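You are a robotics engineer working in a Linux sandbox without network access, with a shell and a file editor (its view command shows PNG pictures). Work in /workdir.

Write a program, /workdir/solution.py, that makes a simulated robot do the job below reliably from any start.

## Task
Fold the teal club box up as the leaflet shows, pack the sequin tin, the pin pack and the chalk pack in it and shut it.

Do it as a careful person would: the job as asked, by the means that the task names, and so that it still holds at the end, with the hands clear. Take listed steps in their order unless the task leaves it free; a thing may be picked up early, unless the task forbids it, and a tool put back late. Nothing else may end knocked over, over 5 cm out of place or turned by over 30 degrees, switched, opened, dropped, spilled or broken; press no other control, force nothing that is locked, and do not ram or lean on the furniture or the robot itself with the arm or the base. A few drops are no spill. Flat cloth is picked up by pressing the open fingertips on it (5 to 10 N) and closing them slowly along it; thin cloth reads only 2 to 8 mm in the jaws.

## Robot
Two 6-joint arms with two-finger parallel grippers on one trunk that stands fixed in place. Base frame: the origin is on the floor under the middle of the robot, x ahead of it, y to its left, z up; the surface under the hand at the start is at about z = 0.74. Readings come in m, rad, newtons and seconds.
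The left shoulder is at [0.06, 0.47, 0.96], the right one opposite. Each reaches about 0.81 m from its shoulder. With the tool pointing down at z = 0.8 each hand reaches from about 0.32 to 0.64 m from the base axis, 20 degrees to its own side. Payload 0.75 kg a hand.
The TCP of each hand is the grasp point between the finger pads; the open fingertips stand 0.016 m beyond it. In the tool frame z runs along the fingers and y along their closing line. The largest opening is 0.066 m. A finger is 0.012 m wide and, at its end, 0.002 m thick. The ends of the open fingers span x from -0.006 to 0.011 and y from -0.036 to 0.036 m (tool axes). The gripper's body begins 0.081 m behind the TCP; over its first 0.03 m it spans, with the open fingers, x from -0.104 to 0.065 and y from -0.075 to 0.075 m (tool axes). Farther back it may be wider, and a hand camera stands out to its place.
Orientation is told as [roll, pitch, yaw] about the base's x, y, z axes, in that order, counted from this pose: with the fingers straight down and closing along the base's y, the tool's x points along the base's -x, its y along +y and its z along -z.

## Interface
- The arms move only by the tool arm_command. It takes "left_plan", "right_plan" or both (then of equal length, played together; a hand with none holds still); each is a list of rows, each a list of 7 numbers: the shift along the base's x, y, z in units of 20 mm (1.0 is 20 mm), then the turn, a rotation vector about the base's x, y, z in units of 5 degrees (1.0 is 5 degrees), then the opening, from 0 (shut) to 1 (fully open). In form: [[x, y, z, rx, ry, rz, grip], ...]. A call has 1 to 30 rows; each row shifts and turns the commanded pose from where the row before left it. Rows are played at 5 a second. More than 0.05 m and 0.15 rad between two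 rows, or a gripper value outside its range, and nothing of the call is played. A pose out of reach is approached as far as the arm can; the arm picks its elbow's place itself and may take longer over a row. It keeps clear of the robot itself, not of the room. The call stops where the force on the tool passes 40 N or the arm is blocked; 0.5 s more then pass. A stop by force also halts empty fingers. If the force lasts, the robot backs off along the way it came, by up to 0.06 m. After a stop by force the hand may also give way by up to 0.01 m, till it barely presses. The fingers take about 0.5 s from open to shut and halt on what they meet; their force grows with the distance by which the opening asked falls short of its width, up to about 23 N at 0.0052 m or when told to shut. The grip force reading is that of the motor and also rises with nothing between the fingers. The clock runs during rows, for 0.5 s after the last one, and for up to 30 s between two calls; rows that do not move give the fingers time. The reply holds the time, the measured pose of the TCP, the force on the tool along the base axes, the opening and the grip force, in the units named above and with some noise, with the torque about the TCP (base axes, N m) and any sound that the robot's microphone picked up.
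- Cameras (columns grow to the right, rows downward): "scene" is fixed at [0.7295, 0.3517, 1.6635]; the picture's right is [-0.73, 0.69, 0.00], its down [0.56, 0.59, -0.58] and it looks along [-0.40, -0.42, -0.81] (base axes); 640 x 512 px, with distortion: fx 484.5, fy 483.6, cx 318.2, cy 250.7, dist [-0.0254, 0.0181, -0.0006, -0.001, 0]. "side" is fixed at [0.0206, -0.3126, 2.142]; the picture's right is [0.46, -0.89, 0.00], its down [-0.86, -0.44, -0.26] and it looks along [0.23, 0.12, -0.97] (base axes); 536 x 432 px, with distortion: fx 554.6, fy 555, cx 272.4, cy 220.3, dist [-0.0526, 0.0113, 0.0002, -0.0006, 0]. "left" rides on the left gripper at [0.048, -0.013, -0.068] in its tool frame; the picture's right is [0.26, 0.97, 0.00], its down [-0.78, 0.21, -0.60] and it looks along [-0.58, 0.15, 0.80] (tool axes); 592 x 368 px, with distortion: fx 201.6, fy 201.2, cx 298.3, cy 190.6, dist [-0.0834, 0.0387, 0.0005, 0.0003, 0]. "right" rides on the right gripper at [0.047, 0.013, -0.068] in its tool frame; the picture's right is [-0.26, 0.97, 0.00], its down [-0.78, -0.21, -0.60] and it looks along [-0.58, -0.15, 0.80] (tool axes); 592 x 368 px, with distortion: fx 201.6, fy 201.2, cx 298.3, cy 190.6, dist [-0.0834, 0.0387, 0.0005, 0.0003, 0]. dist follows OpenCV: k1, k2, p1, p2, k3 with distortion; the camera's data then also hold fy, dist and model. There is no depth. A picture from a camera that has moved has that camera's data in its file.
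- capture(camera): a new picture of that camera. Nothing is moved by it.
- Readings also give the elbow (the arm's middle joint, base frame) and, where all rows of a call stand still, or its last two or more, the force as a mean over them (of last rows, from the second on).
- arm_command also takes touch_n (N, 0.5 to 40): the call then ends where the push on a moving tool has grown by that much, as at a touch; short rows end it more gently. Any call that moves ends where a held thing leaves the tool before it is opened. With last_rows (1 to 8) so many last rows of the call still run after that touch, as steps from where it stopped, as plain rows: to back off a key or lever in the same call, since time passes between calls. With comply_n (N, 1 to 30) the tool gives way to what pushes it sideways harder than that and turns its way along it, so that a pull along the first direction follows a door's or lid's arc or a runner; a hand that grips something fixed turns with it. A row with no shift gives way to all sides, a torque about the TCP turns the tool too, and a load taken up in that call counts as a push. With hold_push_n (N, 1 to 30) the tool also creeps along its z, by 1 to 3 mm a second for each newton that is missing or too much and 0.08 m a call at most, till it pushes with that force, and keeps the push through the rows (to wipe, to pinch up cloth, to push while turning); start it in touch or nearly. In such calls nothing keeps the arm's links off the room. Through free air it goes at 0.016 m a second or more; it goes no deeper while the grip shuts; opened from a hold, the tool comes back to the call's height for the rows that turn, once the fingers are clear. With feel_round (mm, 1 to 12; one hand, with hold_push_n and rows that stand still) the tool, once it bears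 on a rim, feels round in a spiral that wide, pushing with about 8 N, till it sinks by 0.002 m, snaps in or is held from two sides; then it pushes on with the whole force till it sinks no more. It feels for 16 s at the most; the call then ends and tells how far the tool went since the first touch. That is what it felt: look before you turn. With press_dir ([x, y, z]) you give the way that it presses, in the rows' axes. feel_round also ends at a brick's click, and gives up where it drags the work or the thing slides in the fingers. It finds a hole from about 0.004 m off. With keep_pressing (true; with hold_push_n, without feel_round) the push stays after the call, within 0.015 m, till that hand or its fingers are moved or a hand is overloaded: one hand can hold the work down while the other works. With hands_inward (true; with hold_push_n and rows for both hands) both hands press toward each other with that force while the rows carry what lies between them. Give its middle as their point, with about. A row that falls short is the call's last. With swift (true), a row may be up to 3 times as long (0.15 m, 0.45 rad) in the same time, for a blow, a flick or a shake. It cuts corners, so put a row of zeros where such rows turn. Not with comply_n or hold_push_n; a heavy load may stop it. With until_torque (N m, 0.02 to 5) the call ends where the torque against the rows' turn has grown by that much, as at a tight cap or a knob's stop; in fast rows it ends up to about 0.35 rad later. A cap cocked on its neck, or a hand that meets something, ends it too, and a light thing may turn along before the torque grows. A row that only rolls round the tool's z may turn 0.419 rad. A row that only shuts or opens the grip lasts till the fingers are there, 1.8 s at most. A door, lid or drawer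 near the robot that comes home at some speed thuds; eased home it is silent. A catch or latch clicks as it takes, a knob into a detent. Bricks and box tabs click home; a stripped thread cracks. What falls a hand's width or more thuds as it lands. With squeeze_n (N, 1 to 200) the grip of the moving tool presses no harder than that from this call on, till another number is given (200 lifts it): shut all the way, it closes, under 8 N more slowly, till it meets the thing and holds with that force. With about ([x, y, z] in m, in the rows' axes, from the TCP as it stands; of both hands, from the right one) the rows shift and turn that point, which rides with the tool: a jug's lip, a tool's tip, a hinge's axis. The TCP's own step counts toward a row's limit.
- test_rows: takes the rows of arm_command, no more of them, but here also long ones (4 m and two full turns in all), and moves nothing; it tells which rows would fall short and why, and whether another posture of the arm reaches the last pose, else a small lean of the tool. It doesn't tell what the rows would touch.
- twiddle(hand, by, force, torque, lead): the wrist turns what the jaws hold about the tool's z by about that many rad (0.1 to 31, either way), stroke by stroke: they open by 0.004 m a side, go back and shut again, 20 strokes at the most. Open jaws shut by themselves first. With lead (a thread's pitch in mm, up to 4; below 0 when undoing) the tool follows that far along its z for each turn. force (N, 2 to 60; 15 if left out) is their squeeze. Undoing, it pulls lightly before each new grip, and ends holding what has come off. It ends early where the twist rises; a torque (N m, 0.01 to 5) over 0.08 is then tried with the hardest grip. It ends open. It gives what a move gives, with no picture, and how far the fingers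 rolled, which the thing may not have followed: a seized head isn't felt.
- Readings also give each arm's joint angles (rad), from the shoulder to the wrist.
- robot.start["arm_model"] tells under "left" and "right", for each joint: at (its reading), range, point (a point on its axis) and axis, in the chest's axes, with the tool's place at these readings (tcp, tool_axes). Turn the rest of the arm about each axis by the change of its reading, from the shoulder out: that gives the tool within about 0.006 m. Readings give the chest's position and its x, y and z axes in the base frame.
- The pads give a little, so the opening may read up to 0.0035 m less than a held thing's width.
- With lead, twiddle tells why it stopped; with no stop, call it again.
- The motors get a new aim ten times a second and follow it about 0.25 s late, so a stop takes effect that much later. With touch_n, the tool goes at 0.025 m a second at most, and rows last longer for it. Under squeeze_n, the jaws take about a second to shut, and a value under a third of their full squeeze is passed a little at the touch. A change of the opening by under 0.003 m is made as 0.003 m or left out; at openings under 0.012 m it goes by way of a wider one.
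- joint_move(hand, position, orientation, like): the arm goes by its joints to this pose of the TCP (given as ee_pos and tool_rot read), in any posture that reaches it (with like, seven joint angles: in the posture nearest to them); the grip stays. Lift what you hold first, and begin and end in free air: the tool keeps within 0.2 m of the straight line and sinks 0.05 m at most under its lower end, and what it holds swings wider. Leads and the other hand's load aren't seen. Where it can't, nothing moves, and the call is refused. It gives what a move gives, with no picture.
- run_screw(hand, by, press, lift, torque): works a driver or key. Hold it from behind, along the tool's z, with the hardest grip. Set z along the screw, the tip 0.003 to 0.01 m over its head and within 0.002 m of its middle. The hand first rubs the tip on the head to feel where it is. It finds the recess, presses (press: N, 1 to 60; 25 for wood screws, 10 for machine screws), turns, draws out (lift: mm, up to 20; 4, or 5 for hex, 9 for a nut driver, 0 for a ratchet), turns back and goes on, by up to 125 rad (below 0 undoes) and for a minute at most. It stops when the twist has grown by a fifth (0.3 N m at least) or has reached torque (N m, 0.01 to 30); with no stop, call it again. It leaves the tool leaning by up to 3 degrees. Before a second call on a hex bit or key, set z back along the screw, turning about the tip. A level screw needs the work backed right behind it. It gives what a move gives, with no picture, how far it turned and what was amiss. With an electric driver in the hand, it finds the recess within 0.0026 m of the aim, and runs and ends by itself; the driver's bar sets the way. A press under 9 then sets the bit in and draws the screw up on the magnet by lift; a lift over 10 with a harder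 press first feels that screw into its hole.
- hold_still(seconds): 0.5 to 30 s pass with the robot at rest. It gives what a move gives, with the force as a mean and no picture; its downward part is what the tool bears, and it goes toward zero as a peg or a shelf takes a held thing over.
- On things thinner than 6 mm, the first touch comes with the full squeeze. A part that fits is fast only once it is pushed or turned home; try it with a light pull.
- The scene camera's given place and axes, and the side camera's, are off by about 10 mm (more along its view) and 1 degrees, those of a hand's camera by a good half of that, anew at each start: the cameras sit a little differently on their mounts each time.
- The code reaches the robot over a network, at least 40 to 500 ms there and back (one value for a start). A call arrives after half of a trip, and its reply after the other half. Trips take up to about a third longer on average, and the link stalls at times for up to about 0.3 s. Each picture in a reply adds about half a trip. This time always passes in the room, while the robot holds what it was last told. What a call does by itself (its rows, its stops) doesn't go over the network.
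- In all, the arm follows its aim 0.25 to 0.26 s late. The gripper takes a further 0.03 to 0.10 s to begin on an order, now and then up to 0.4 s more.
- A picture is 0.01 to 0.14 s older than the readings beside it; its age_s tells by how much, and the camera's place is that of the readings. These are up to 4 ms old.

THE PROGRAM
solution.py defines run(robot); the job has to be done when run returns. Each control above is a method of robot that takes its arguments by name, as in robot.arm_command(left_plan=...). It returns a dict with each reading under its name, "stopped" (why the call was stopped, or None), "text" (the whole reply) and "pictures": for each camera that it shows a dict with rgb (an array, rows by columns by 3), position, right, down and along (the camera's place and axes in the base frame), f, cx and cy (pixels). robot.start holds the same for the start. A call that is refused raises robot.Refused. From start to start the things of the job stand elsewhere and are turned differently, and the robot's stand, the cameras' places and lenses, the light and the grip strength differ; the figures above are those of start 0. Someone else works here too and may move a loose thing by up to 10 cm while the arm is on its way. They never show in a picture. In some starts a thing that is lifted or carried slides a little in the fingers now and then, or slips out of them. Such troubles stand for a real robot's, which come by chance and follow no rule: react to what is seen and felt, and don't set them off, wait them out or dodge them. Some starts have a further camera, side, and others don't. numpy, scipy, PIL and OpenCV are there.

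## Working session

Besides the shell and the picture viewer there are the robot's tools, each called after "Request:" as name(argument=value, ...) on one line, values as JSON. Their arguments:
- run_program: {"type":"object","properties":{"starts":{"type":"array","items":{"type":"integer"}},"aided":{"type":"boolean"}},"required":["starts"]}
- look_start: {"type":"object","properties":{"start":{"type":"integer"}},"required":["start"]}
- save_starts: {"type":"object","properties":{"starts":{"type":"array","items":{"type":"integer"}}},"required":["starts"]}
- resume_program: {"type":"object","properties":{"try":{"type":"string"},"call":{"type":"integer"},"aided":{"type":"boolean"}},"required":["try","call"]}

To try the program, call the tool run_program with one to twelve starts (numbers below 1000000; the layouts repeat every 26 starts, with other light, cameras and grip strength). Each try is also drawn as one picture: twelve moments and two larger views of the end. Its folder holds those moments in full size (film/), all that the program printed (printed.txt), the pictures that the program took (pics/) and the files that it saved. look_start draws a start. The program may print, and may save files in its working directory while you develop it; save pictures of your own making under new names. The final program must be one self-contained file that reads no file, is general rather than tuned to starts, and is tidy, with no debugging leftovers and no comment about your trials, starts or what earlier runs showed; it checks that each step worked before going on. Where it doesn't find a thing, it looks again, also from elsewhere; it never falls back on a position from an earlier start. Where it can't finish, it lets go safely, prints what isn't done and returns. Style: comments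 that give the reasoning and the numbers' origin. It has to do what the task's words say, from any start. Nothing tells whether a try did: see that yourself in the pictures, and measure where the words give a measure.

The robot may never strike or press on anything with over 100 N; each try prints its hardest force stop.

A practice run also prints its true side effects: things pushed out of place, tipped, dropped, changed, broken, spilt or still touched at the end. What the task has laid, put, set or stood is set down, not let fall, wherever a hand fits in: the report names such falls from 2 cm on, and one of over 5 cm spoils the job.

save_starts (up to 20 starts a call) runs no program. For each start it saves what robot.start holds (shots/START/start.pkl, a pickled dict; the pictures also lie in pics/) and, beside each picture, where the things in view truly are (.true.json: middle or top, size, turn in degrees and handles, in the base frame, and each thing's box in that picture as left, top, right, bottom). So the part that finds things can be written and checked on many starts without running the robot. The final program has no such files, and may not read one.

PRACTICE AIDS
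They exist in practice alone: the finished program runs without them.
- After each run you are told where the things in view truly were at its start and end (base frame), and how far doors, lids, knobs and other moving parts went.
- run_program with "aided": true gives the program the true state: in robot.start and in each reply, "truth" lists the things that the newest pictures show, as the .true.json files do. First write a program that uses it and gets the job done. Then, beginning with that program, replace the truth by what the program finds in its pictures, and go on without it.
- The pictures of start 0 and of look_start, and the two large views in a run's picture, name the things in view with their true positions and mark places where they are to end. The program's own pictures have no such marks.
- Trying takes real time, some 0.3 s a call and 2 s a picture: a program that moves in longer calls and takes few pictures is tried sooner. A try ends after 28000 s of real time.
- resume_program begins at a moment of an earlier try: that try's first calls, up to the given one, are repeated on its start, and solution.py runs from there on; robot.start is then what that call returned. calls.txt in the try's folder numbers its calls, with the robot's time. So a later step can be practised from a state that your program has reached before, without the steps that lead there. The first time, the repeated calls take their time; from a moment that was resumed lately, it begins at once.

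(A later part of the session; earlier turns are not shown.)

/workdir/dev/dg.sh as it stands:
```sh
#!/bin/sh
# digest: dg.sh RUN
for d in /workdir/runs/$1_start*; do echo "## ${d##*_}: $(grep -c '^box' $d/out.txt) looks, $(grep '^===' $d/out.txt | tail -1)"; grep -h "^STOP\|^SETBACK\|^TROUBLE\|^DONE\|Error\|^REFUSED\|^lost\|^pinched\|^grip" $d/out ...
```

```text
truly, at the start (base frame, m): teal club box middle [0.409, -0.166, 0.741], turned -15.0 degrees; sequin tin middle [0.433, -0.484, 0.75], turned 124.0 degrees; teal club box inside top [0.41, -0.164, 0.743], turned -15.0 degrees; pin pack middle [0.588, -0.447, 0.75], turned 36.0 degrees; chalk pack middle [0.288, 0.23, 0.749], turned 117.0 degrees; teal club box left back ear middle [0.329, -0.036, 0.741], turned to 0.0 degrees (shut 90.0, open 0.0); teal club box left side middle [0.302, -0.138, 0.741], turned to 0.0 degrees (shut 90.0, open 0.0); teal club box left lid wing middle [0.365, 0.062, 0.741], turned to 0.0 degrees (shut 90.0, open 0.0); teal club box back wall middle [0.436, -0.064, 0.741], turned to -0.0 degrees (shut 90.0, open 0.0); teal club box lid middle [0.462, 0.034, 0.741], turned to 0.0 degrees (shut 90.0, open 0.0); teal club box left front ear middle [0.275, -0.242, 0.741], turned to -0.0 degrees (shut 90.0, open 0.0); teal club box lid flap middle [0.486, 0.126, 0.741], turned to 0.0 degrees (shut 90.0, open 0.0); teal club box front wall middle [0.382, -0.268, 0.741], turned to -0.0 degrees (shut 90.0, open 0.0); teal club box right back ear middle [0.543, -0.092, 0.741], turned to 0.0 degrees (shut 90.0, open 0.0); teal club box right lid wing middle [0.559, 0.011, 0.741], turned to 0.0 degrees (shut 90.0, open 0.0); teal club box inner wall middle [0.369, -0.321, 0.741], turned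 to 0.0 degrees (shut 90.0, open 0.0)
truly, at the end (base frame, m): teal club box middle [0.404, -0.01, 0.741], turned 2.0 degrees; sequin tin middle [0.369, 0.012, 0.753], turned -180.0 degrees; teal club box inside top [0.404, -0.009, 0.743], turned 2.0 degrees; pin pack middle [0.437, 0.016, 0.753], turned 2.0 degrees; chalk pack middle [0.41, -0.038, 0.752], turned 3.0 degrees; white lead middle [0.38, 0.503, 0.743]; white plug middle [0.359, 0.599, 0.746], turned 0.0 degrees; teal club box wall top middle [0.407, -0.089, 0.79], turned to 80.3 degrees (shut 90.0, open 0.0); teal club box left front ear middle [0.349, -0.091, 0.766], turned to 89.6 degrees (shut 90.0, open 0.0); teal club box front wall middle [0.407, -0.092, 0.766], turned to 89.5 degrees (shut 90.0, open 0.0); teal club box inner wall middle [0.407, -0.085, 0.767], turned to 98.7 degrees (shut 90.0, open 0.0); teal club box lid flap middle [0.407, -0.081, 0.763], turned to 86.4 degrees (shut 90.0, open 0.0); teal club box left back ear middle [0.342, 0.066, 0.766], turned to 89.5 degrees (shut 90.0, open 0.0); teal club box back wall middle [0.401, 0.072, 0.766], turned to 88.8 degrees (shut 90.0, open 0.0); teal club box right front ear middle [0.464, -0.087, 0.766], turned to 89.6 degrees (shut 90.0, open 0.0); teal club box right back ear middle [0.461, 0.067, 0.766], turned to 95.0 degrees (shut 90.0, open 0.0)
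truly, parts that move: teal club box left back ear turns from 90 (shut) to 0 (open) degrees: 0 at the start, -39 to 156.3 on the way, 89.5 at the end; teal club box left side turns from 90 (shut) to 0 (open) degrees: 0 at the start, 0 to 149.2 on the way, 89.5 at the end; teal club box left lid wing turns from 90 (shut) to 0 (open) degrees: 0 at the start, 0 to 155.8 on the way, 90.9 at the end; teal club box back wall turns from 90 (shut) to 0 (open) degrees: -0 at the start, -0.7 to 90.6 on the way, 88.8 at the end; teal club box lid turns from 90 (shut) to 0 (open) degrees: 0 at the start, -0.5 to 93.6 on the way, 93.6 at the end; teal club box left front ear turns from 90 (shut) to 0 (open) degrees: -0 at the start, -39.1 to 145.3 on the way, 89.6 at the end; teal club box lid flap turns from 90 (shut) to 0 (open) degrees: 0 at the start, 0 to 118.4 on the way, 86.4 at the end; teal club box front wall turns from 90 (shut) to 0 (open) degrees: -0 at the start, -0 to 95.5 on the way, 89.5 at the end

start 1080: the program ran to its end; ended at 2388 s after 914 calls; force stops 0; side effects: none; picture: runs/088_start1080/film.png
truly, at the start (base frame, m): teal club box middle [0.382, -0.096, 0.741], turned 35.0 degrees; sequin tin middle [0.339, -0.393, 0.75], turned -114.0 degrees; teal club box inside top [0.381, -0.095, 0.743], turned 35.0 degrees; pin pack middle [0.393, -0.5, 0.75], turned -18.0 degrees; chalk pack middle [0.284, 0.257, 0.749], turned -58.0 degrees; teal club box back wall middle [0.321, -0.01, 0.741], turned to -0.0 degrees (shut 90.0, open 0.0); teal club box lid middle [0.262, 0.072, 0.741], turned to -0.0 degrees (shut 90.0, open 0.0); teal club box left back ear middle [0.231, -0.074, 0.741], turned to 0.0 degrees (shut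 90.0, open 0.0); teal club box left lid wing middle [0.179, 0.016, 0.741], turned to 0.0 degrees (shut 90.0, open 0.0); teal club box left front ear middle [0.354, -0.248, 0.741], turned to -0.0 degrees (shut 90.0, open 0.0); teal club box right back ear middle [0.411, 0.054, 0.741], turned to 0.0 degrees (shut 90.0, open 0.0); teal club box right lid wing middle [0.342, 0.133, 0.741], turned to 0.0 degrees (shut 90.0, open 0.0); teal club box left side middle [0.292, -0.16, 0.741], turned to 0.0 degrees (shut 90.0, open 0.0); teal club box lid flap middle [0.207, 0.15, 0.741], turned to 0.0 degrees (shut 90.0, open 0.0); teal club box right side middle [0.472, -0.032, 0.741], turned to -0.0 degrees (shut 90.0, open 0.0); teal club box inner wall middle [0.475, -0.227, 0.741], turned to -0.0 degrees (shut 90.0, open 0.0)
truly, at the end (base frame, m): teal club box middle [0.398, 0.002, 0.741], turned 2.0 degrees; sequin tin middle [0.354, 0.021, 0.753], turned 2.0 degrees; teal club box inside top [0.398, 0.003, 0.743], turned 2.0 degrees; chalk pack middle [0.398, -0.026, 0.752], turned 3.0 degrees; white lead middle [0.38, 0.503, 0.743]; teal club box wall top middle [0.401, -0.077, 0.79], turned to 80.2 degrees (shut 90.0, open 0.0); teal club box left front ear middle [0.344, -0.079, 0.765], turned to 89.6 degrees (shut 90.0, open 0.0); teal club box front wall middle [0.401, -0.08, 0.766], turned to 89.5 degrees (shut 90.0, open 0.0); teal club box inner wall middle [0.401, -0.073, 0.767], turned to 98.8 degrees (shut 90.0, open 0.0); teal club box left back ear middle [0.335, 0.078, 0.765], turned to 89.4 degrees (shut 90.0, open 0.0); teal club box lid flap middle [0.401, -0.068, 0.763], turned to 84.8 degrees (shut 90.0, open 0.0); teal club box back wall middle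 [0.394, 0.084, 0.766], turned to 87.5 degrees (shut 90.0, open 0.0); teal club box right front ear middle [0.458, -0.074, 0.766], turned to 89.6 degrees (shut 90.0, open 0.0); teal club box right back ear middle [0.454, 0.083, 0.766], turned to 89.4 degrees (shut 90.0, open 0.0); teal club box left side middle [0.311, -0.002, 0.766], turned to 90.2 degrees (shut 90.0, open 0.0); teal club box left lid wing middle [0.316, 0.003, 0.768], turned to 90.9 degrees (shut 90.0, open 0.0)
truly, parts that move: teal club box back wall turns from 90 (shut) to 0 (open) degrees: -0 at the start, -0.8 to 90.5 on the way, 87.5 at the end; teal club box lid turns from 90 (shut) to 0 (open) degrees: -0 at the start, -0.7 to 94.9 on the way, 94.9 at the end; teal club box left back ear turns from 90 (shut) to 0 (open) degrees: 0 at the start, -53.7 to 158.8 on the way, 89.4 at the end; teal club box left lid wing turns from 90 (shut) to 0 (open) degrees: 0 at the start, 0 to 156 on the way, 90.9 at the end; teal club box left front ear turns from 90 (shut) to 0 (open) degrees: -0 at the start, -53.8 to 136.8 on the way, 89.6 at the end; teal club box right back ear turns from 90 (shut) to 0 (open) degrees: 0 at the start, -36.4 to 159.9 on the way, 89.4 at the end; teal club box right lid wing turns from 90 (shut) to 0 (open) degrees: 0 at the start, 0 to 154.3 on the way, 89.7 at the end; teal club box left side turns from 90 (shut) to 0 (open) degrees: 0 at the start, 0 to 153.2 on the way, 90.2 at the end
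Looking again, since the chalk pack is not where it was seen.
Looking again, since the chalk pack is not where it was seen.
Looking again, since the chalk pack is not where it was seen.

start 1081: the program ran to its end; ended at 1592 s after 620 calls; force stops 0; side effects: none; picture: runs/088_start1081/film.png
truly, at the start (base frame, m): teal club box middle [0.43, -0.2, 0.741], turned 52.0 degrees; sequin tin middle [0.306, -0.406, 0.75], turned 41.0 degrees; teal club box inside top [0.429, -0.199, 0.743], turned 52.0 degrees; pin pack middle [0.401, -0.48, 0.75], turned 50.0 degrees; chalk pack middle [0.473, 0.245, 0.749], turned 72.0 degrees; teal club box lid middle [0.268, -0.072, 0.741], turned to -0.0 degrees (shut 90.0, open 0.0); teal club box right lid wing middle [0.329, 0.008, 0.741], turned to 0.0 degrees (shut 90.0, open 0.0); teal club box lid flap middle [0.193, -0.012, 0.741], turned to 0.0 degrees (shut 90.0, open 0.0); teal club box back wall middle [0.347, -0.135, 0.741], turned to -0.0 degrees (shut 90.0, open 0.0); teal club box right back ear middle [0.416, -0.049, 0.741], turned to 0.0 degrees (shut 90.0, open 0.0); teal club box left lid wing middle [0.203, -0.149, 0.741], turned to 0.0 degrees (shut 90.0, open 0.0); teal club box left back ear middle [0.279, -0.221, 0.741], turned to 0.0 degrees (shut 90.0, open 0.0); teal club box left front ear middle [0.445, -0.354, 0.741], turned to -0.0 degrees (shut 90.0, open 0.0); teal club box right side middle [0.499, -0.114, 0.741], turned to -0.0 degrees (shut 90.0, open 0.0); teal club box left side middle [0.361, -0.287, 0.741], turned to 0.0 degrees (shut 90.0, open 0.0); teal club box front wall middle [0.513, -0.266, 0.741], turned to -0.0 degrees (shut 90.0, open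 0.0)
truly, at the end (base frame, m): teal club box middle [0.398, -0.002, 0.741], turned 2.0 degrees; sequin tin middle [0.359, 0.018, 0.753], turned -177.0 degrees; teal club box inside top [0.398, 0.0, 0.743], turned 2.0 degrees; pin pack middle [0.43, 0.023, 0.753], turned -179.0 degrees; chalk pack middle [0.402, -0.029, 0.752], turned -178.0 degrees; white lead middle [0.38, 0.503, 0.743]; teal club box wall top middle [0.401, -0.081, 0.79], turned to 80.7 degrees (shut 90.0, open 0.0); teal club box left front ear middle [0.344, -0.083, 0.765], turned to 89.6 degrees (shut 90.0, open 0.0); teal club box front wall middle [0.401, -0.084, 0.766], turned to 89.5 degrees (shut 90.0, open 0.0); teal club box inner wall middle [0.401, -0.077, 0.767], turned to 98.4 degrees (shut 90.0, open 0.0); teal club box left back ear middle [0.336, 0.074, 0.765], turned to 89.4 degrees (shut 90.0, open 0.0); teal club box back wall middle [0.395, 0.08, 0.766], turned to 87.6 degrees (shut 90.0, open 0.0); teal club box lid flap middle [0.401, -0.072, 0.763], turned to 84.8 degrees (shut 90.0, open 0.0); teal club box right front ear middle [0.459, -0.078, 0.766], turned to 89.6 degrees (shut 90.0, open 0.0); teal club box right back ear middle [0.455, 0.079, 0.766], turned to 89.4 degrees (shut 90.0, open 0.0); teal club box left side middle [0.312, -0.005, 0.766], turned to 90.2 degrees (shut 90.0, open 0.0)
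truly, parts that move: teal club box lid turns from 90 (shut) to 0 (open) degrees: -0 at the start, -0.7 to 94.9 on the way, 94.9 at the end; teal club box right lid wing turns from 90 (shut) to 0 (open) degrees: 0 at the start, 0 to 156.4 on the way, 91.1 at the end; teal club box lid flap turns from 90 (shut) to 0 (open) degrees: 0 at the start, 0 to 121.8 on the way, 84.8 at the end; teal club box back wall turns from 90 (shut) to 0 (open) degrees: -0 at the start, -1.2 to 90.5 on the way, 87.6 at the end; teal club box right back ear turns from 90 (shut) to 0 (open) degrees: 0 at the start, -36.9 to 166.5 on the way, 89.4 at the end; teal club box left lid wing turns from 90 (shut) to 0 (open) degrees: 0 at the start, 0 to 162.8 on the way, 94.1 at the end; teal club box left back ear turns from 90 (shut) to 0 (open) degrees: 0 at the start, -35.1 to 155.2 on the way, 89.4 at the end; teal club box left front ear turns from 90 (shut) to 0 (open) degrees: -0 at the start, -35.2 to 147.2 on the way, 89.6 at the end
Looking again, since the sequin tin slipped out of the fingers.

start 1082: the program ran to its end; ended at 1733 s after 632 calls; force stops 0; side effects: none; picture: runs/088_start1082/film.png
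truly, at the start (base frame, m): teal club box middle [0.437, -0.162, 0.741], turned -4.0 degrees; sequin tin middle [0.456, -0.418, 0.75], turned 27.0 degrees; teal club box inside top [0.437, -0.16, 0.743], turned -4.0 degrees; pin pack middle [0.636, -0.31, 0.75], turned -154.0 degrees; chalk pack middle [0.588, 0.22, 0.749], turned -140.0 degrees; teal club box inner wall middle [0.425, -0.321, 0.741], turned to 0.0 degrees (shut 90.0, open 0.0); teal club box wall top middle [0.427, -0.294, 0.741], turned to -0.0 degrees (shut 90.0, open 0.0); teal club box front wall middle [0.429, -0.267, 0.741], turned to -0.0 degrees (shut 90.0, open 0.0); teal club box left lid wing middle [0.353, 0.055, 0.741], turned to 0.0 degrees (shut 90.0, open 0.0); teal club box left back ear middle [0.335, -0.048, 0.741], turned to 0.0 degrees (shut 90.0, open 0.0); teal club box left front ear middle [0.319, -0.26, 0.741], turned to -0.0 degrees (shut 90.0, open 0.0); teal club box lid middle [0.453, 0.044, 0.741], turned to 0.0 degrees (shut 90.0, open 0.0); teal club box right front ear middle [0.539, -0.277, 0.741], turned to -0.0 degrees (shut 90.0, open 0.0); teal club box back wall middle [0.445, -0.056, 0.741], turned to -0.0 degrees (shut 90.0, open 0.0); teal club box left side middle [0.327, -0.153, 0.741], turned to 0.0 degrees (shut 90.0, open 0.0); teal club box lid flap middle [0.46, 0.14, 0.741], turned to 0.0 degrees (shut 90.0, open 0.0)
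truly, at the end (base frame, m): teal club box middle [0.404, -0.003, 0.741], turned 4.0 degrees; sequin tin middle [0.363, 0.014, 0.753], turned -175.0 degrees; teal club box inside top [0.404, -0.001, 0.743], turned 4.0 degrees; pin pack middle [0.435, 0.024, 0.753], turned -176.0 degrees; chalk pack middle [0.406, -0.032, 0.752], turned -176.0 degrees; white lead middle [0.48, 0.503, 0.743]; white plug middle [0.459, 0.599, 0.746], turned 0.0 degrees; teal club box wall top middle [0.41, -0.081, 0.79], turned to 80.0 degrees (shut 90.0, open 0.0); teal club box left front ear middle [0.353, -0.085, 0.766], turned to 89.6 degrees (shut 90.0, open 0.0); teal club box front wall middle [0.41, -0.084, 0.766], turned to 89.5 degrees (shut 90.0, open 0.0); teal club box inner wall middle [0.41, -0.077, 0.767], turned to 99.0 degrees (shut 90.0, open 0.0); teal club box back wall middle [0.398, 0.08, 0.766], turned to 87.6 degrees (shut 90.0, open 0.0); teal club box left back ear middle [0.339, 0.071, 0.766], turned to 89.4 degrees (shut 90.0, open 0.0); teal club box lid flap middle [0.409, -0.073, 0.763], turned to 84.9 degrees (shut 90.0, open 0.0); teal club box right front ear middle [0.467, -0.077, 0.766], turned to 89.6 degrees (shut 90.0, open 0.0); teal club box right back ear middle [0.458, 0.08, 0.765], turned to 90.0 degrees (shut 90.0, open 0.0)
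truly, parts that move: teal club box inner wall turns from 90 (shut) to 0 (open) degrees: 0 at the start, 0 to 110.5 on the way, 99 at the end; teal club box wall top turns from 90 (shut) to 0 (open) degrees: -0 at the start, -0 to 97.7 on the way, 80 at the end; teal club box front wall turns from 90 (shut) to 0 (open) degrees: -0 at the start, -0.1 to 94.3 on the way, 89.5 at the end; teal club box left lid wing turns from 90 (shut) to 0 (open) degrees: 0 at the start, 0 to 166.5 on the way, 97.6 at the end; teal club box left back ear turns from 90 (shut) to 0 (open) degrees: 0 at the start, -54.3 to 157.6 on the way, 89.4 at the end; teal club box left front ear turns from 90 (shut) to 0 (open) degrees: -0 at the start, -54.4 to 146.6 on the way, 89.6 at the end; teal club box lid turns from 90 (shut) to 0 (open) degrees: 0 at the start, -0.6 to 94.8 on the way, 94.8 at the end; teal club box right front ear turns from 90 (shut) to 0 (open) degrees: -0 at the start, -48.7 to 140 on the way, 89.6 at the end
Looking again, since the fingertip slipped over the edge.
Looking again, since the fingertip slipped over the edge.
```

```bash
cd /workdir/dev; ./dg.sh 088 70; for d in ../runs/088_*; do echo "# ${d##*_}"; sed -n '/mark front/,/mark wings/p' $d/out.txt | grep "^box\|^SETB" | cut -c1-110 | awk '{$2=""; $3=""; print}' | tr '\n' '|' | sed 's/box  *//g'; echo; done
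```

```text
## start1069: 29 looks, === mark packed call 534 1432s
 grip chalk pack 35.4 7.0 155s l; pinched 20.7 842s r; pinched 18.4 844s r; pinched 8.2 846s r; grip sequin tin 49.0 8.2 1299s r; grip pin pack 41.1 7.1 1346s r; grip chalk pack 35.4 7.4 1397s l; DONE cpu 110.44 wall 2311.73;
## start1072: 31 looks, === mark packed call 553 1508s
 grip chalk pack 35.5 8.2 163s l; pinched 20.4 881s r; pinched 16.6 883s r; pinched 8.5 885s r; grip sequin tin 48.8 7.9 1370s r; grip pin pack 41.1 8.4 1419s r; grip chalk pack 35.5 8.7 1473s l; DONE cpu 104.88 wall 2501.69;
## start1073: 29 looks, === mark packed call 544 1360s
 grip chalk pack 35.5 7.8 146s l; pinched 21.0 835s r; pinched 20.3 837s r; pinched 8.3 839s r; grip sequin tin 48.5 8.1 1231s r; grip pin pack 41.0 7.8 1277s r; grip chalk pack 35.5 8.2 1328s l; DONE cpu 108.04 wall 2291.09;
## start1074: 35 looks, === mark packed call 643 1640s
 SETBACK the fingers do not get round the chalk pack; grip chalk pack 35.5 7.8 200s l; SETBACK the fingertip slipped over the edge; STOP call 334 stopped in row 12 (right hand): the held thing left the; pinched 17.1 900s r; pinched 15.6 902s r; pinched 14.3 905s r; pinched 9.6 907s r; pinched 8.1 1010s r; SETBACK the fingertip slipped over the edge; grip sequin tin 48.8 8.8 1509s r; grip pin pack 41.3 7.8 1554s r; grip chalk pack 35.4 8.1 1604s l; DONE cpu 133.38 wall 2568.23;
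## start1075: 35 looks, === mark packed call 618 1741s
 pinched 18.4 891s r; pinched 8.5 893s r;4x SETBACK the fingertip slipped over the edge; grip sequin tin 48.2 7.7 1612s r; grip pin pack 41.1 6.9 1660s r; grip chalk pack 35.5 8.1 1704s l; DONE cpu 141.3 wall 2792.36;
## start1076: 29 looks, === mark packed call 542 1404s
 grip chalk pack 35.4 8.4 193s l; pinched 20.4 856s r; pinched 18.4 858s r; pinched 8.2 860s r; grip sequin tin 49.0 8.7 1288s r; grip pin pack 41.1 6.4 1328s r; grip chalk pack 35.4 7.4 1369s l; DONE cpu 109.58 wall 2256.18;
## start1077: 28 looks, === mark packed call 504 1316s
 grip chalk pack 35.6 7.8 140s l; pinched 19.8 729s r; pinched 8.3 731s r; grip sequin tin 48.5 8.6 1142s r; grip pin pack 41.3 7.9 1189s r; grip chalk pack 0.0 26.1 1242s l; SETBACK the chalk pack is not gripped across its width; grip chalk pack 35.3 8.5 1272s l; DONE cpu 100.81 wall 2117.27;
## start1078: 30 looks, === mark packed call 543 1377s
 grip chalk pack 35.5 7.6 154s l; pinched 21.5 804s r; pinched 8.9 806s r; grip sequin tin 48.8 7.2 1252s r; grip pin pack 41.1 7.4 1301s r; grip chalk pack 35.5 7.1 1344s l; DONE cpu 113.46 wall 2200.88;
## start1079: 29 looks, === mark packed call 524 1399s
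 grip chalk pack 35.4 9.1 153s l; pinched 8.2 811s r; grip sequin tin 48.8 8.0 1257s r; grip pin pack 41.2 7.4 1304s r; grip chalk pack 35.5 7.3 1357s l; DONE cpu 109.64 wall 2283.59;
## start1080: 35 looks, === mark packed call 871 2248s
3x SETBACK the chalk pack is not where it was seen; grip chalk pack 35.5 7.9 741s l; STOP call 590 stopped in row 11 (right hand): the held thing left the; pinched 17.4 1535s r; pinched 16.1 1537s r; pinched 11.6 1539s r; pinched 8.8 1541s r; pinched 8.1 1651s r; grip sequin tin 48.8 8.8 2108s r; grip pin pack 41.2 7.1 2154s r; grip chalk pack 35.5 8.1 2211s l; DONE cpu 182.23 wall 3303.91;
## start1081: 30 looks, === mark packed call 577 1462s
 grip chalk pack 35.5 7.8 178s l; pinched 8.2 858s r; grip sequin tin 48.6 8.7 1274s r; STOP call 472 stopped in row 5 (right hand): the held thing left the t; SETBACK the sequin tin slipped out of the fingers; grip sequin tin 48.6 8.2 1341s r; grip pin pack 41.1 7.1 1383s r; grip chalk pack 35.5 7.8 1428s l; DONE cpu 115.95 wall 2359.04;
## start1082: 33 looks, === mark packed call 589 1594s
 grip chalk pack 35.5 7.5 171s l; SETBACK the fingertip slipped over the edge; pinched 15.1 932s r; pinched 8.3 934s r; SETBACK the fingertip slipped over the edge; grip sequin tin 49.0 7.5 1454s r; grip pin pack 41.2 7.1 1507s r; grip chalk pack 35.6 7.3 1556s l; DONE cpu 120.46 wall 2479.91;
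# start1069
q90 419 -135 6.3 (-5 -12 0.1) top 81 inner 98|q92 418 -135 6.4 (-7 1 0.1) back 18 lid 0|q88 418 -135 6.5 (-7 1 0.1) back 34/18 lid 4|q86 417 -131 6.2 (-6 2 0.5) flap 68|q83 417 -130 6.1 (-5 -12 0.5) ROCKED rw 94/0|q85 416 -130 5.8 (-6 -12 0.0) ROCKED lw 96|
# start1072
q92 401 -71 1.2 (-3 1 0.0) top 81 ls 90 lbe 91|q96 418 -131 6.6 (-3 1 -0.2)|q94 418 -128 7.9 (-3 1 0.1) back 19 lid 0|q85 419 -127 7.9 (-2 2 0.1) back 37/19 lid 3|q92 417 -126 7.5 (-2 -12 -0.4) ROCKED flap 68|q91 417 -126 7.5 (-2 -12 -0.2) ROCKED rw 92/0|q94 422 -125 8.4 (-1 -12 0.2) ROCKED lw 92|
# start1073
q95 418 -131 6.1 (9 -10 0.0) top 82 inner 98 rfe 90 lfe 90|q97 418 -130 6.3 (6 2 0.1) back 18 lid 0|q94 421 -130 7.0 (9 3 0.9) back 36/18 lid 0/6|q88 420 -130 6.8 (10 -12 0.7) ROCKED flap 66|q91 421 -129 7.1 (10 -11 0.8) ROCKED rw 93/0|q89 425 -132 9.0 (8 1 0.4) back 29/34 lw 94|
# start1074
q93 418 -135 6.4 (1 0 0.7) top 80 inner 98|q93 417 -132 6.9 (1 1 0.6) back 18 lid 0|q96 418 -132 7.0 (2 1 0.7) back 35 lid 3|q88 418 -132 7.0 (3 -13 0.9) ROCKED flap 68|q86 419 -131 7.2 (5 -13 1.3) ROCKED rw 91/0|SETBACK   slipped over the edge|q97 419 -131 6.9 (4 -13 1.0) ROCKED lw 37/0|q90 404 -136 6.2 (1 -15 3.1) ROCKED|q96 404 -135 6.1 (3 -14 0.7) ROCKED lw 93|
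# start1075
q96 418 -134 6.4 (-2 -2 -0.5) top 80 inner 98|q93 418 -133 6.9 (-2 -1 -0.6) back 19 lid 0|q96 419 -132 7.2 (-1 -1 0.0) back 36 lid 4|q90 418 -132 6.9 (0 -15 -0.5) ROCKED flap 69|q89 418 -131 6.8 (0 -15 -0.4) ROCKED rw 93/0|SETBACK   slipped over the edge|q92 418 -131 7.0 (0 -15 -0.2) ROCKED lw 0|SETBACK   slipped over the edge|q90 419 -131 7.0 (1 -15 -0.2) ROCKED lw 0|SETBACK   slipped over the edge|q90 418 -130 7.1 (1 -15 -0.4) ROCKED lw 0|q95 402 -134 6.5 (-4 -15 1.7) ROCKED|SETBACK   slipped over the edge|q91 405 -135 6.9 (0 -16 -0.5) ROCKED lw 56|q92 395 -134 6.5 (1 -15 -0.4) ROCKED|q93 395 -134 6.6 (1 -15 -0.5) ROCKED lw 96|
# start1076
q95 418 -135 5.5 (-1 -4 -0.2) top 81 inner 98 rfe 90 lfe 90|q96 420 -135 5.1 (-0 -4 -0.1) back 18 lid 0|q94 422 -135 5.4 (1 -4 0.1) back 35 lid 3|q89 421 -135 5.0 (2 -18 -0.0) ROCKED flap 68|q84 420 -135 4.9 (2 -18 -0.1) ROCKED rw 94/0|q91 419 -135 4.6 (1 -18 -0.1) ROCKED lw 95|
# start1077
q95 417 -130 6.5 (9 -11 0.4) top 80 inner 98 rfe 90|q94 419 -128 7.2 (9 3 0.4) back 18 lid 0|q86 418 -129 7.2 (8 2 0.3) back 36/19 lid 3|q90 419 -128 7.1 (11 -12 0.2) ROCKED flap 70|q86 419 -127 7.3 (11 -11 0.6) ROCKED rw 91/0|q94 422 -125 8.2 (9 2 0.3) lw 92|
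# start1078
q90 402 -68 0.9 (-4 3 0.2) ls 91 lbe 90|q96 418 -134 6.2 (-4 3 0.3)|q95 419 -132 6.5 (-4 3 0.7) back 19 lid 0|q97 419 -132 6.5 (-3 4 0.7) back 37 lid 0/6|q76 418 -131 6.0 (-3 -9 0.2) ROCKED flap 71/68|q82 418 -131 6.2 (-3 -9 0.4) ROCKED rw 88/0|q85 419 -131 6.4 (-1 -10 1.0) ROCKED lw 92|
# start1079
q92 417 -136 6.2 (0 -12 0.5)|q89 415 -134 6.5 (-1 2 0.5) back 19 lid 0|q89 417 -133 6.9 (1 3 0.9) back 36 lid 4|q90 416 -133 6.5 (1 -11 0.7) ROCKED flap 68|q87 415 -132 6.5 (1 -11 0.7) ROCKED rw 92/0|q90 415 -132 6.3 (0 -11 0.6) ROCKED lw 92|
# start1080
q93 416 -133 5.6 (0 -8 -1.3) top 82 inner 98|q91 414 -132 5.4 (-0 -9 -1.4) back 19 lid 0|q95 416 -132 5.7 (1 -9 -1.2) back 37/34 lid 0/6|q93 414 -132 5.4 (2 -23 -1.0) ROCKED flap 68|q88 415 -132 5.6 (3 -23 -0.7) ROCKED rw 90/0|q91 413 -132 5.2 (1 -24 -1.1) ROCKED lw 93|
# start1081
q95 418 -132 6.1 (4 -1 -0.2)|q97 417 -132 5.9 (4 -1 -0.3) back 19 lid 0|q97 418 -132 6.1 (4 -1 -0.1) back 36 lid 4|q90 418 -132 5.7 (6 -16 -0.3) ROCKED flap 69|q87 417 -132 5.6 (5 -16 -0.4) ROCKED rw 91/0|q91 416 -132 5.4 (5 -17 -0.3) ROCKED lw 95|
# start1082
q94 418 -135 6.8 (-3 -5 -0.2) top 80 inner 98 lfe 90|q90 418 -133 7.8 (-2 -5 -0.2) back 19 lid 0|q89 419 -133 7.9 (-1 -4 -0.3) back 36/19 lid 3/6|q86 417 -133 7.6 (-0 -19 -0.4) ROCKED flap 68/0|q83 416 -134 7.5 (-0 -19 -0.2) ROCKED rw 93/0|SETBACK   slipped over the edge|q89 415 -134 7.5 (-2 -19 -0.3) ROCKED lw 48/0|q83 403 -136 6.1 (-1 -19 -0.4) ROCKED|q92 403 -137 6.0 (-0 -20 -0.5) ROCKED rfe 83/90 lw 96|
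```

```bash
cd /workdir/dev; grep -n "^item\|^lost\|^SETB\|^grip\|^===\|^down" ../runs/088_start1080/out.txt | cut -c1-130 | head -70
```

```text
21:item seq 63 [ 334. -400.   64.] [ -5.  -7. 178.] 0
24:=== mark surveyed call 49 114s
25:item cha 42 [291. 265. 122.] [  7.   8. 180.] 0
26:item pin 78 [ 385. -509.  160.] [ -8.  -9. 178.] 0
27:item pin 47 [ 385. -505.  163.] [ -8.  -5. 181.] 0
28:item cha 69 [290. 253. 121.] [  6.  -4. 179.] 0
29:item pin 78 [ 385. -509.  161.] [ -8.  -9. 179.] 0
30:item cha 40 [293. 261. 122.] [  9.   4. 180.] 0
31:item cha 80 [294. 249. 121.] [ 10.  -8. 179.] 0
32:item cha 42 [291. 265. 121.] [  7.   8. 179.] 0
33:item cha 81 [291. 252. 120.] [  7.  -5. 178.] 0
34:SETBACK the chalk pack is not where it was seen
37:item cha 40 [292. 262. 122.] [  8.   5. 180.] 0
38:item cha 79 [293. 249. 121.] [  9.  -8. 179.] 0
39:item cha 42 [290. 265. 122.] [  6.   8. 180.] 0
40:item cha 41 [292. 261. 121.] [  8.   4. 179.] 0
41:SETBACK the chalk pack is not where it was seen
44:item cha 39 [297. 254. 118.] [ 13.  -3. 176.] 0
45:item cha 76 [293. 249. 121.] [  9.  -8. 179.] 0
46:item cha 42 [292. 262. 121.] [  8.   5. 179.] 0
47:item cha 80 [293. 249. 122.] [  9.  -8. 180.] 0
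48:SETBACK the chalk pack is not where it was seen
51:grip chalk pack 35.5 7.9 741s l tip 126.1 339.6 3.2 | miss -1.0 1.7 -1.7 | F 1 1 2 |  | box 382.2 -96.3 35.2 0.0
52:down 754s l tip 308.6 303.5 5.0 | miss -0.9 0.2 -0.0 | F -1 0 -0 | 
53:item cha 88 [456. 327.  30.] [  9.  -8. 179.] 0
56:=== mark cleared call 359 772s
85:=== mark sides call 424 985s
132:=== mark ears call 540 1371s
183:=== mark front call 647 1671s
200:=== mark back call 693 1802s
226:=== mark wings call 760 2024s
235:grip sequin tin 48.8 8.8 2108s r tip -90.3 -401.3 3.4 | miss -2.4 -1.2 -1.5 | F -1 -0 4 | 
237:down 2123s r tip -35.7 13.2 8.3 | miss -0.4 -1.0 0.3 | F -1 -0 1 | 
238:item seq 84 [358.  14.   0.] [ 4. -7. -3.] 0
241:grip pin pack 41.2 7.1 2154s r tip -44.0 -509.4 3.1 | miss -1.5 -0.1 -1.9 | F 1 0 3 | 
243:down 2174s r tip 35.4 17.0 9.0 | miss -0.5 0.5 1.0 | F -1 -1 -0 | 
244:item pin 74 [432.  21.   3.] [  5.  -9. 180.] 0
247:grip chalk pack 35.5 8.1 2211s l tip 75.2 321.4 1.9 | miss -2.9 2.1 -3.1 | F -1 0 3 | 
249:down 2234s l tip 3.2 -36.1 6.4 | miss 1.0 1.0 -1.6 | F 0 -0 1 | 
250:item cha 89 [401. -34.   2.] [ 3. -9. -1.] 0
253:=== mark packed call 871 2248s
```

```bash
cd /workdir/dev; ls; wc -l *.py | tail -40; cat h_pack.py
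```

```text
a_kin.py
arms0.py
b.sh
b_rig.py
box0.py
c_box.py
cal1.py
cal2.py
cam.py
d2.py
d_see.py
data.py
dg.sh
dry.py
e_plan.py
ed.py
exp0.py
f_hands.py
f_watch.py
fin.py
g_fold.py
g_move.py
grip1.py
h_pack.py
i_shut.py
j_job.py
k1.py
kin.py
lag1.py
lag2.py
lag3.py
lay.py
lint.py
mont.py
o1.py
o_ear.py
o_feas.py
o_hold.py
o_map.py
o_map2.py
o_map3.py
o_order.py
o_rec.py
o_stiff.py
o_tilt.py
off.py
old
out.txt
outl.py
outl_lib.py
queue.txt
reg.py
reg2.py
t5.py
t6.py
t6_shut.py
t6_tuck.py
t7.py
t_all.py
t_back.py
t_job.py
t_order.py
t_pry.py
t_roll.py
t_roll2.py
t_side.py
t_survey.py
util.py
v1.py
v10.py
v11.py
v12.py
v13.py
v14.py
v15.py
v16.py
v17.py
v18.py
v19.py
v2.py
v3.py
v4.py
v5.py
v6.py
v7.py
v8.py
v9.py
x_dbg.py
    55 outl.py
    40 outl_lib.py
    31 reg.py
    23 reg2.py
     4 t5.py
    47 t6.py
    66 t6_shut.py
    47 t6_tuck.py
    20 t7.py
     1 t_all.py
    11 t_back.py
    11 t_job.py
    14 t_order.py
    35 t_pry.py
    10 t_roll.py
    11 t_roll2.py
    35 t_side.py
    12 t_survey.py
    11 util.py
    11 v1.py
    15 v10.py
     9 v11.py
     9 v12.py
     8 v13.py
    10 v14.py
     9 v15.py
    13 v16.py
    13 v17.py
    14 v18.py
    16 v19.py
    10 v2.py
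    18 v3.py
    11 v4.py
    14 v5.py
    15 v6.py
    17 v7.py
    21 v8.py
    16 v9.py
    73 x_dbg.py
  3766 total


# ---------------------------------------------------------------- packing

SQUEEZE = 9     # N; light cartons are spoilt by a hard grip
# Where the things go in the box (mm), long sides along x. This leaves room for the fingers, the wings and the flap.
PLACES = {'sequin tin': (-38, 22), 'pin pack': (33, 26), 'chalk pack': (0, -28)}


class Packer(Folder):

    def item_grips(self, arm, item, lean, yaws, opening):
        """Grips across an item's width, leaning along its length, with the fingertips 5 mm over its floor."""
        foot = vec(*item.pose[:2], item.floor + .005)
        way = Way(self.box, foot + UP * .08, opening).to(foot + UP * .02).to(foot, step=.005)
        grips = [Grip(arm, tool_axes(leaning(level(yaw), lean), level(yaw + 90)), 0, -abs(lean) * .012) for yaw in yaws]
        return rated(grips, [way], self.obstacles(item.name))

    def carrying_grips(self, item, goals):
        """The best grips, if any, to take an item and to set it down, and at which of the goals. The lean is the same in both."""
        choices, width = [], item.size[1]
        self.room.free_spots.append(item.pose[:2])
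        yaws = item.pose[2] + np.arange(0, 360, 20 if item.round and item.floor == TABLE else 180)
        for arm, lean in product(self.arms.values(), range(-40, 41, 10)):
            picks = (item.floor == TABLE and self.item_grips(arm, item, lean, yaws, FULL_OPENING)
                     or self.item_grips(arm, item, lean, yaws, width + .01))
            for goal in goals if picks else ():
                places = self.item_grips(arm, goal, lean, goal.pose[2] + vec(0, 180), width + .008)
                choices += [(pick, place, goal) for pick, place in product(picks, places)]
        return max(choices, key=lambda choice: choice[0].merit + choice[1].merit, default=None)

    def carry(self, name, goals):
        """Takes an item to one of the goals. It is looked at once more from just above, as it may have been moved."""
        self.let_go()
        for _ in range(6):
            item = self.search(name)
            choice = self.carrying_grips(item, goals)
            if not choice:
                raise Trouble(f'no hand can take the {name} to its place')
            pick, place, goal = choice
            arm, width = pick.arm, item.size[1]
            self.approach(pick)
            self.settle(arm)
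            del self.items[name]
            self.notice([self.view(arm.name)])
            if name in self.items and item.offset(self.items[name]) < .003:
                break
        else:
            raise Trouble(f'the {name} is not where it was seen')
        if self.follow(pick, pick.ways[0])[2] > .005:
            raise Trouble(f'the fingers do not get round the {name}')
        self.jaws(arm, 0, squeeze_n=SQUEEZE)
        self.jaws(arm, 0)
        say(self, 'grip %s %.1f %.1f' % (name, arm.opening * 1e3, self.reply[arm.name + '_finger_force']), pick)
        del self.items[name]
        if abs(arm.opening - width) > .006:
            raise Trouble(f'the {name} is not gripped across its width')
        here, axes = arm.pose(arm.q)
        arm.load = (item.corners() - here) @ axes
        try:
            self.follow(pick, Way(self.box, pick.ways[0].points[-1], width).by(UP * .02, step=.005).by(UP * .06))
            self.view(arm.name)  # DEBUG
            self.set_down(place, goal)
        except Trouble:
            if arm.load is not None and arm.opening > width - .008:
                self.set_down(pick, item, True)
            raise

    def set_down(self, grip, goal, anyhow=False):
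        arm, width, (top, *_, foot) = grip.arm, goal.size[1], grip.ways[0].points
        if norm(arm.tip() - top) > .02:
            if anyhow:
                self.go(arm, arm.postures(vec(*arm.tip()[:2], max(arm.tip()[2], top[2])), arm.pose(arm.q)[1], 0), width)
            if arm_gap(self.other(arm).balls(self.other(arm).q, FULL_OPENING), grip.swept) < .05:
                self.park(self.other(arm))
            self.go(arm, arm.postures(top, grip.axes, 0), width)
        self.settle(arm)
        if arm.opening < width - .008:
            raise Trouble(f'the {goal.name} slipped out of the fingers')
        if goal.floor > TABLE and not anyhow:
            self.confirm(arm)
        down = Way(self.box, top, width).to(foot + UP * .02).to(foot, step=.004).to(force=-UP * 3, rows=2).to(rows=2)
        miss = self.follow(grip, down)
        say(self, 'down', grip)
        if miss[2] > .009 and not anyhow:
            raise Trouble(f'the {goal.name} does not reach the floor')
        arm.load = None
        self.jaws(arm, width + .008)
        self.follow(grip, Way(self.box, grip.tip(), width + .008).to(foot + UP * .025, step=.006).to(top))
        self.jaws(arm, FULL_OPENING, squeeze_n=ANY_SQUEEZE)
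        self.notice([self.view(arm.name)])

    def set_aside(self, name, wanted, boxes):
        """Puts an item on bare table near the wanted place and clear of the boxes."""
        item, others = self.search(name), self.obstacles(name)
        spots = np.array(list(product(steps(.36, .58, .01), steps(-.62, .62, .01), [TABLE])))
        gaps = [box.distance(spots) - .07 for box in boxes] + [other.distance(spots) - .065 for other in others]
        spots = spots[(np.min(gaps, axis=0) > 0) & self.bare(spots, item)]
        if not len(spots):
            raise Trouble(f'there is no room for the {name}')
        spots = spots[np.argsort(norm(spots - wanted, axis=1))[:21:10]]
        self.carry(name, [Item(name, (*spot[:2], yaw)) for spot in spots for yaw in (0, 30, -30)])

    def clear_table(self):
        """Finds the items and takes them out of the way of the flat blank and of the hands that work round it."""
        for name in SIZES:
            self.search(name)
        poses = [self.stage_pose(stage) for stage in ('sides', 'front', 'lid')]
        boxes = [self.box.changed(dict(zip(POSE, pose))) for pose in poses[:2]] + self.underway(poses[0])[::2]
        for name in SIZES:
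            def clear():
                corners = self.search(name).corners()
                return min(box.distance(corners).min() - (.028 if box in boxes[:2] else .014) for box in boxes) > 0
            self.until(clear, lambda: self.set_aside(name, self.items[name].middle, boxes), {}, f'the {name} is in the way')

    def place_of(self, name):
        x, y = PLACES[name]
        return Item(name, (*self.box.at('base', x if self.lid_left else -x, y)[:2], self.box.pose[2]), TABLE + CARD)

    def packed(self, name, leeway):
        """Whether an item lies in the box, that near to its place and with room round it for the wings and the flap."""
        item = self.search(name)
        x, y, _ = ((item.corners() - self.box.middle) @ self.box.axes).T / MM
        return (np.abs(x).max() < 77 and -65 < y.min() and y.max() < 76 and item.floor > TABLE
                and item.offset(self.place_of(name)) < leeway)

    def make_handy(self, item):
        """Takes an item to a spot from which a hand can carry it into the box. If someone has put it where the fingers
        can't get at it, then its neighbour is taken away first, or else the box is moved off for the while."""
        box, side = self.box, np.sign(item.pose[1] - self.box.pose[1])
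        handy = vec(.42, .36 * side, TABLE)
        if item.floor == TABLE and not self.carrying_grips(item, [item]):
            neighbours = [other for other in self.obstacles(item.name)[1:] if other.distance(item.corners()).min() < .03
                          and self.carrying_grips(other, [other])]
            if neighbours:
                self.set_aside(neighbours[0].name, handy, [box])
            else:
                self.bring(box.pose - vec(0, .13 * side, 0))
        self.set_aside(item.name, handy, [box, self.box])
        self.bring(box.pose, 2)

    def pack(self, name, leeway):
        def step():
            self.stand_up()
            self.bring(self.stage_pose('shut'), 1 if self.setbacks else 2)
            if not self.carrying_grips(self.search(name), [self.place_of(name)]):
                self.make_handy(self.items[name])
            self.carry(name, [self.place_of(name)])
        self.until(lambda: self.packed(name, leeway), step, {}, f'the {name} is not in the box', 5)
```

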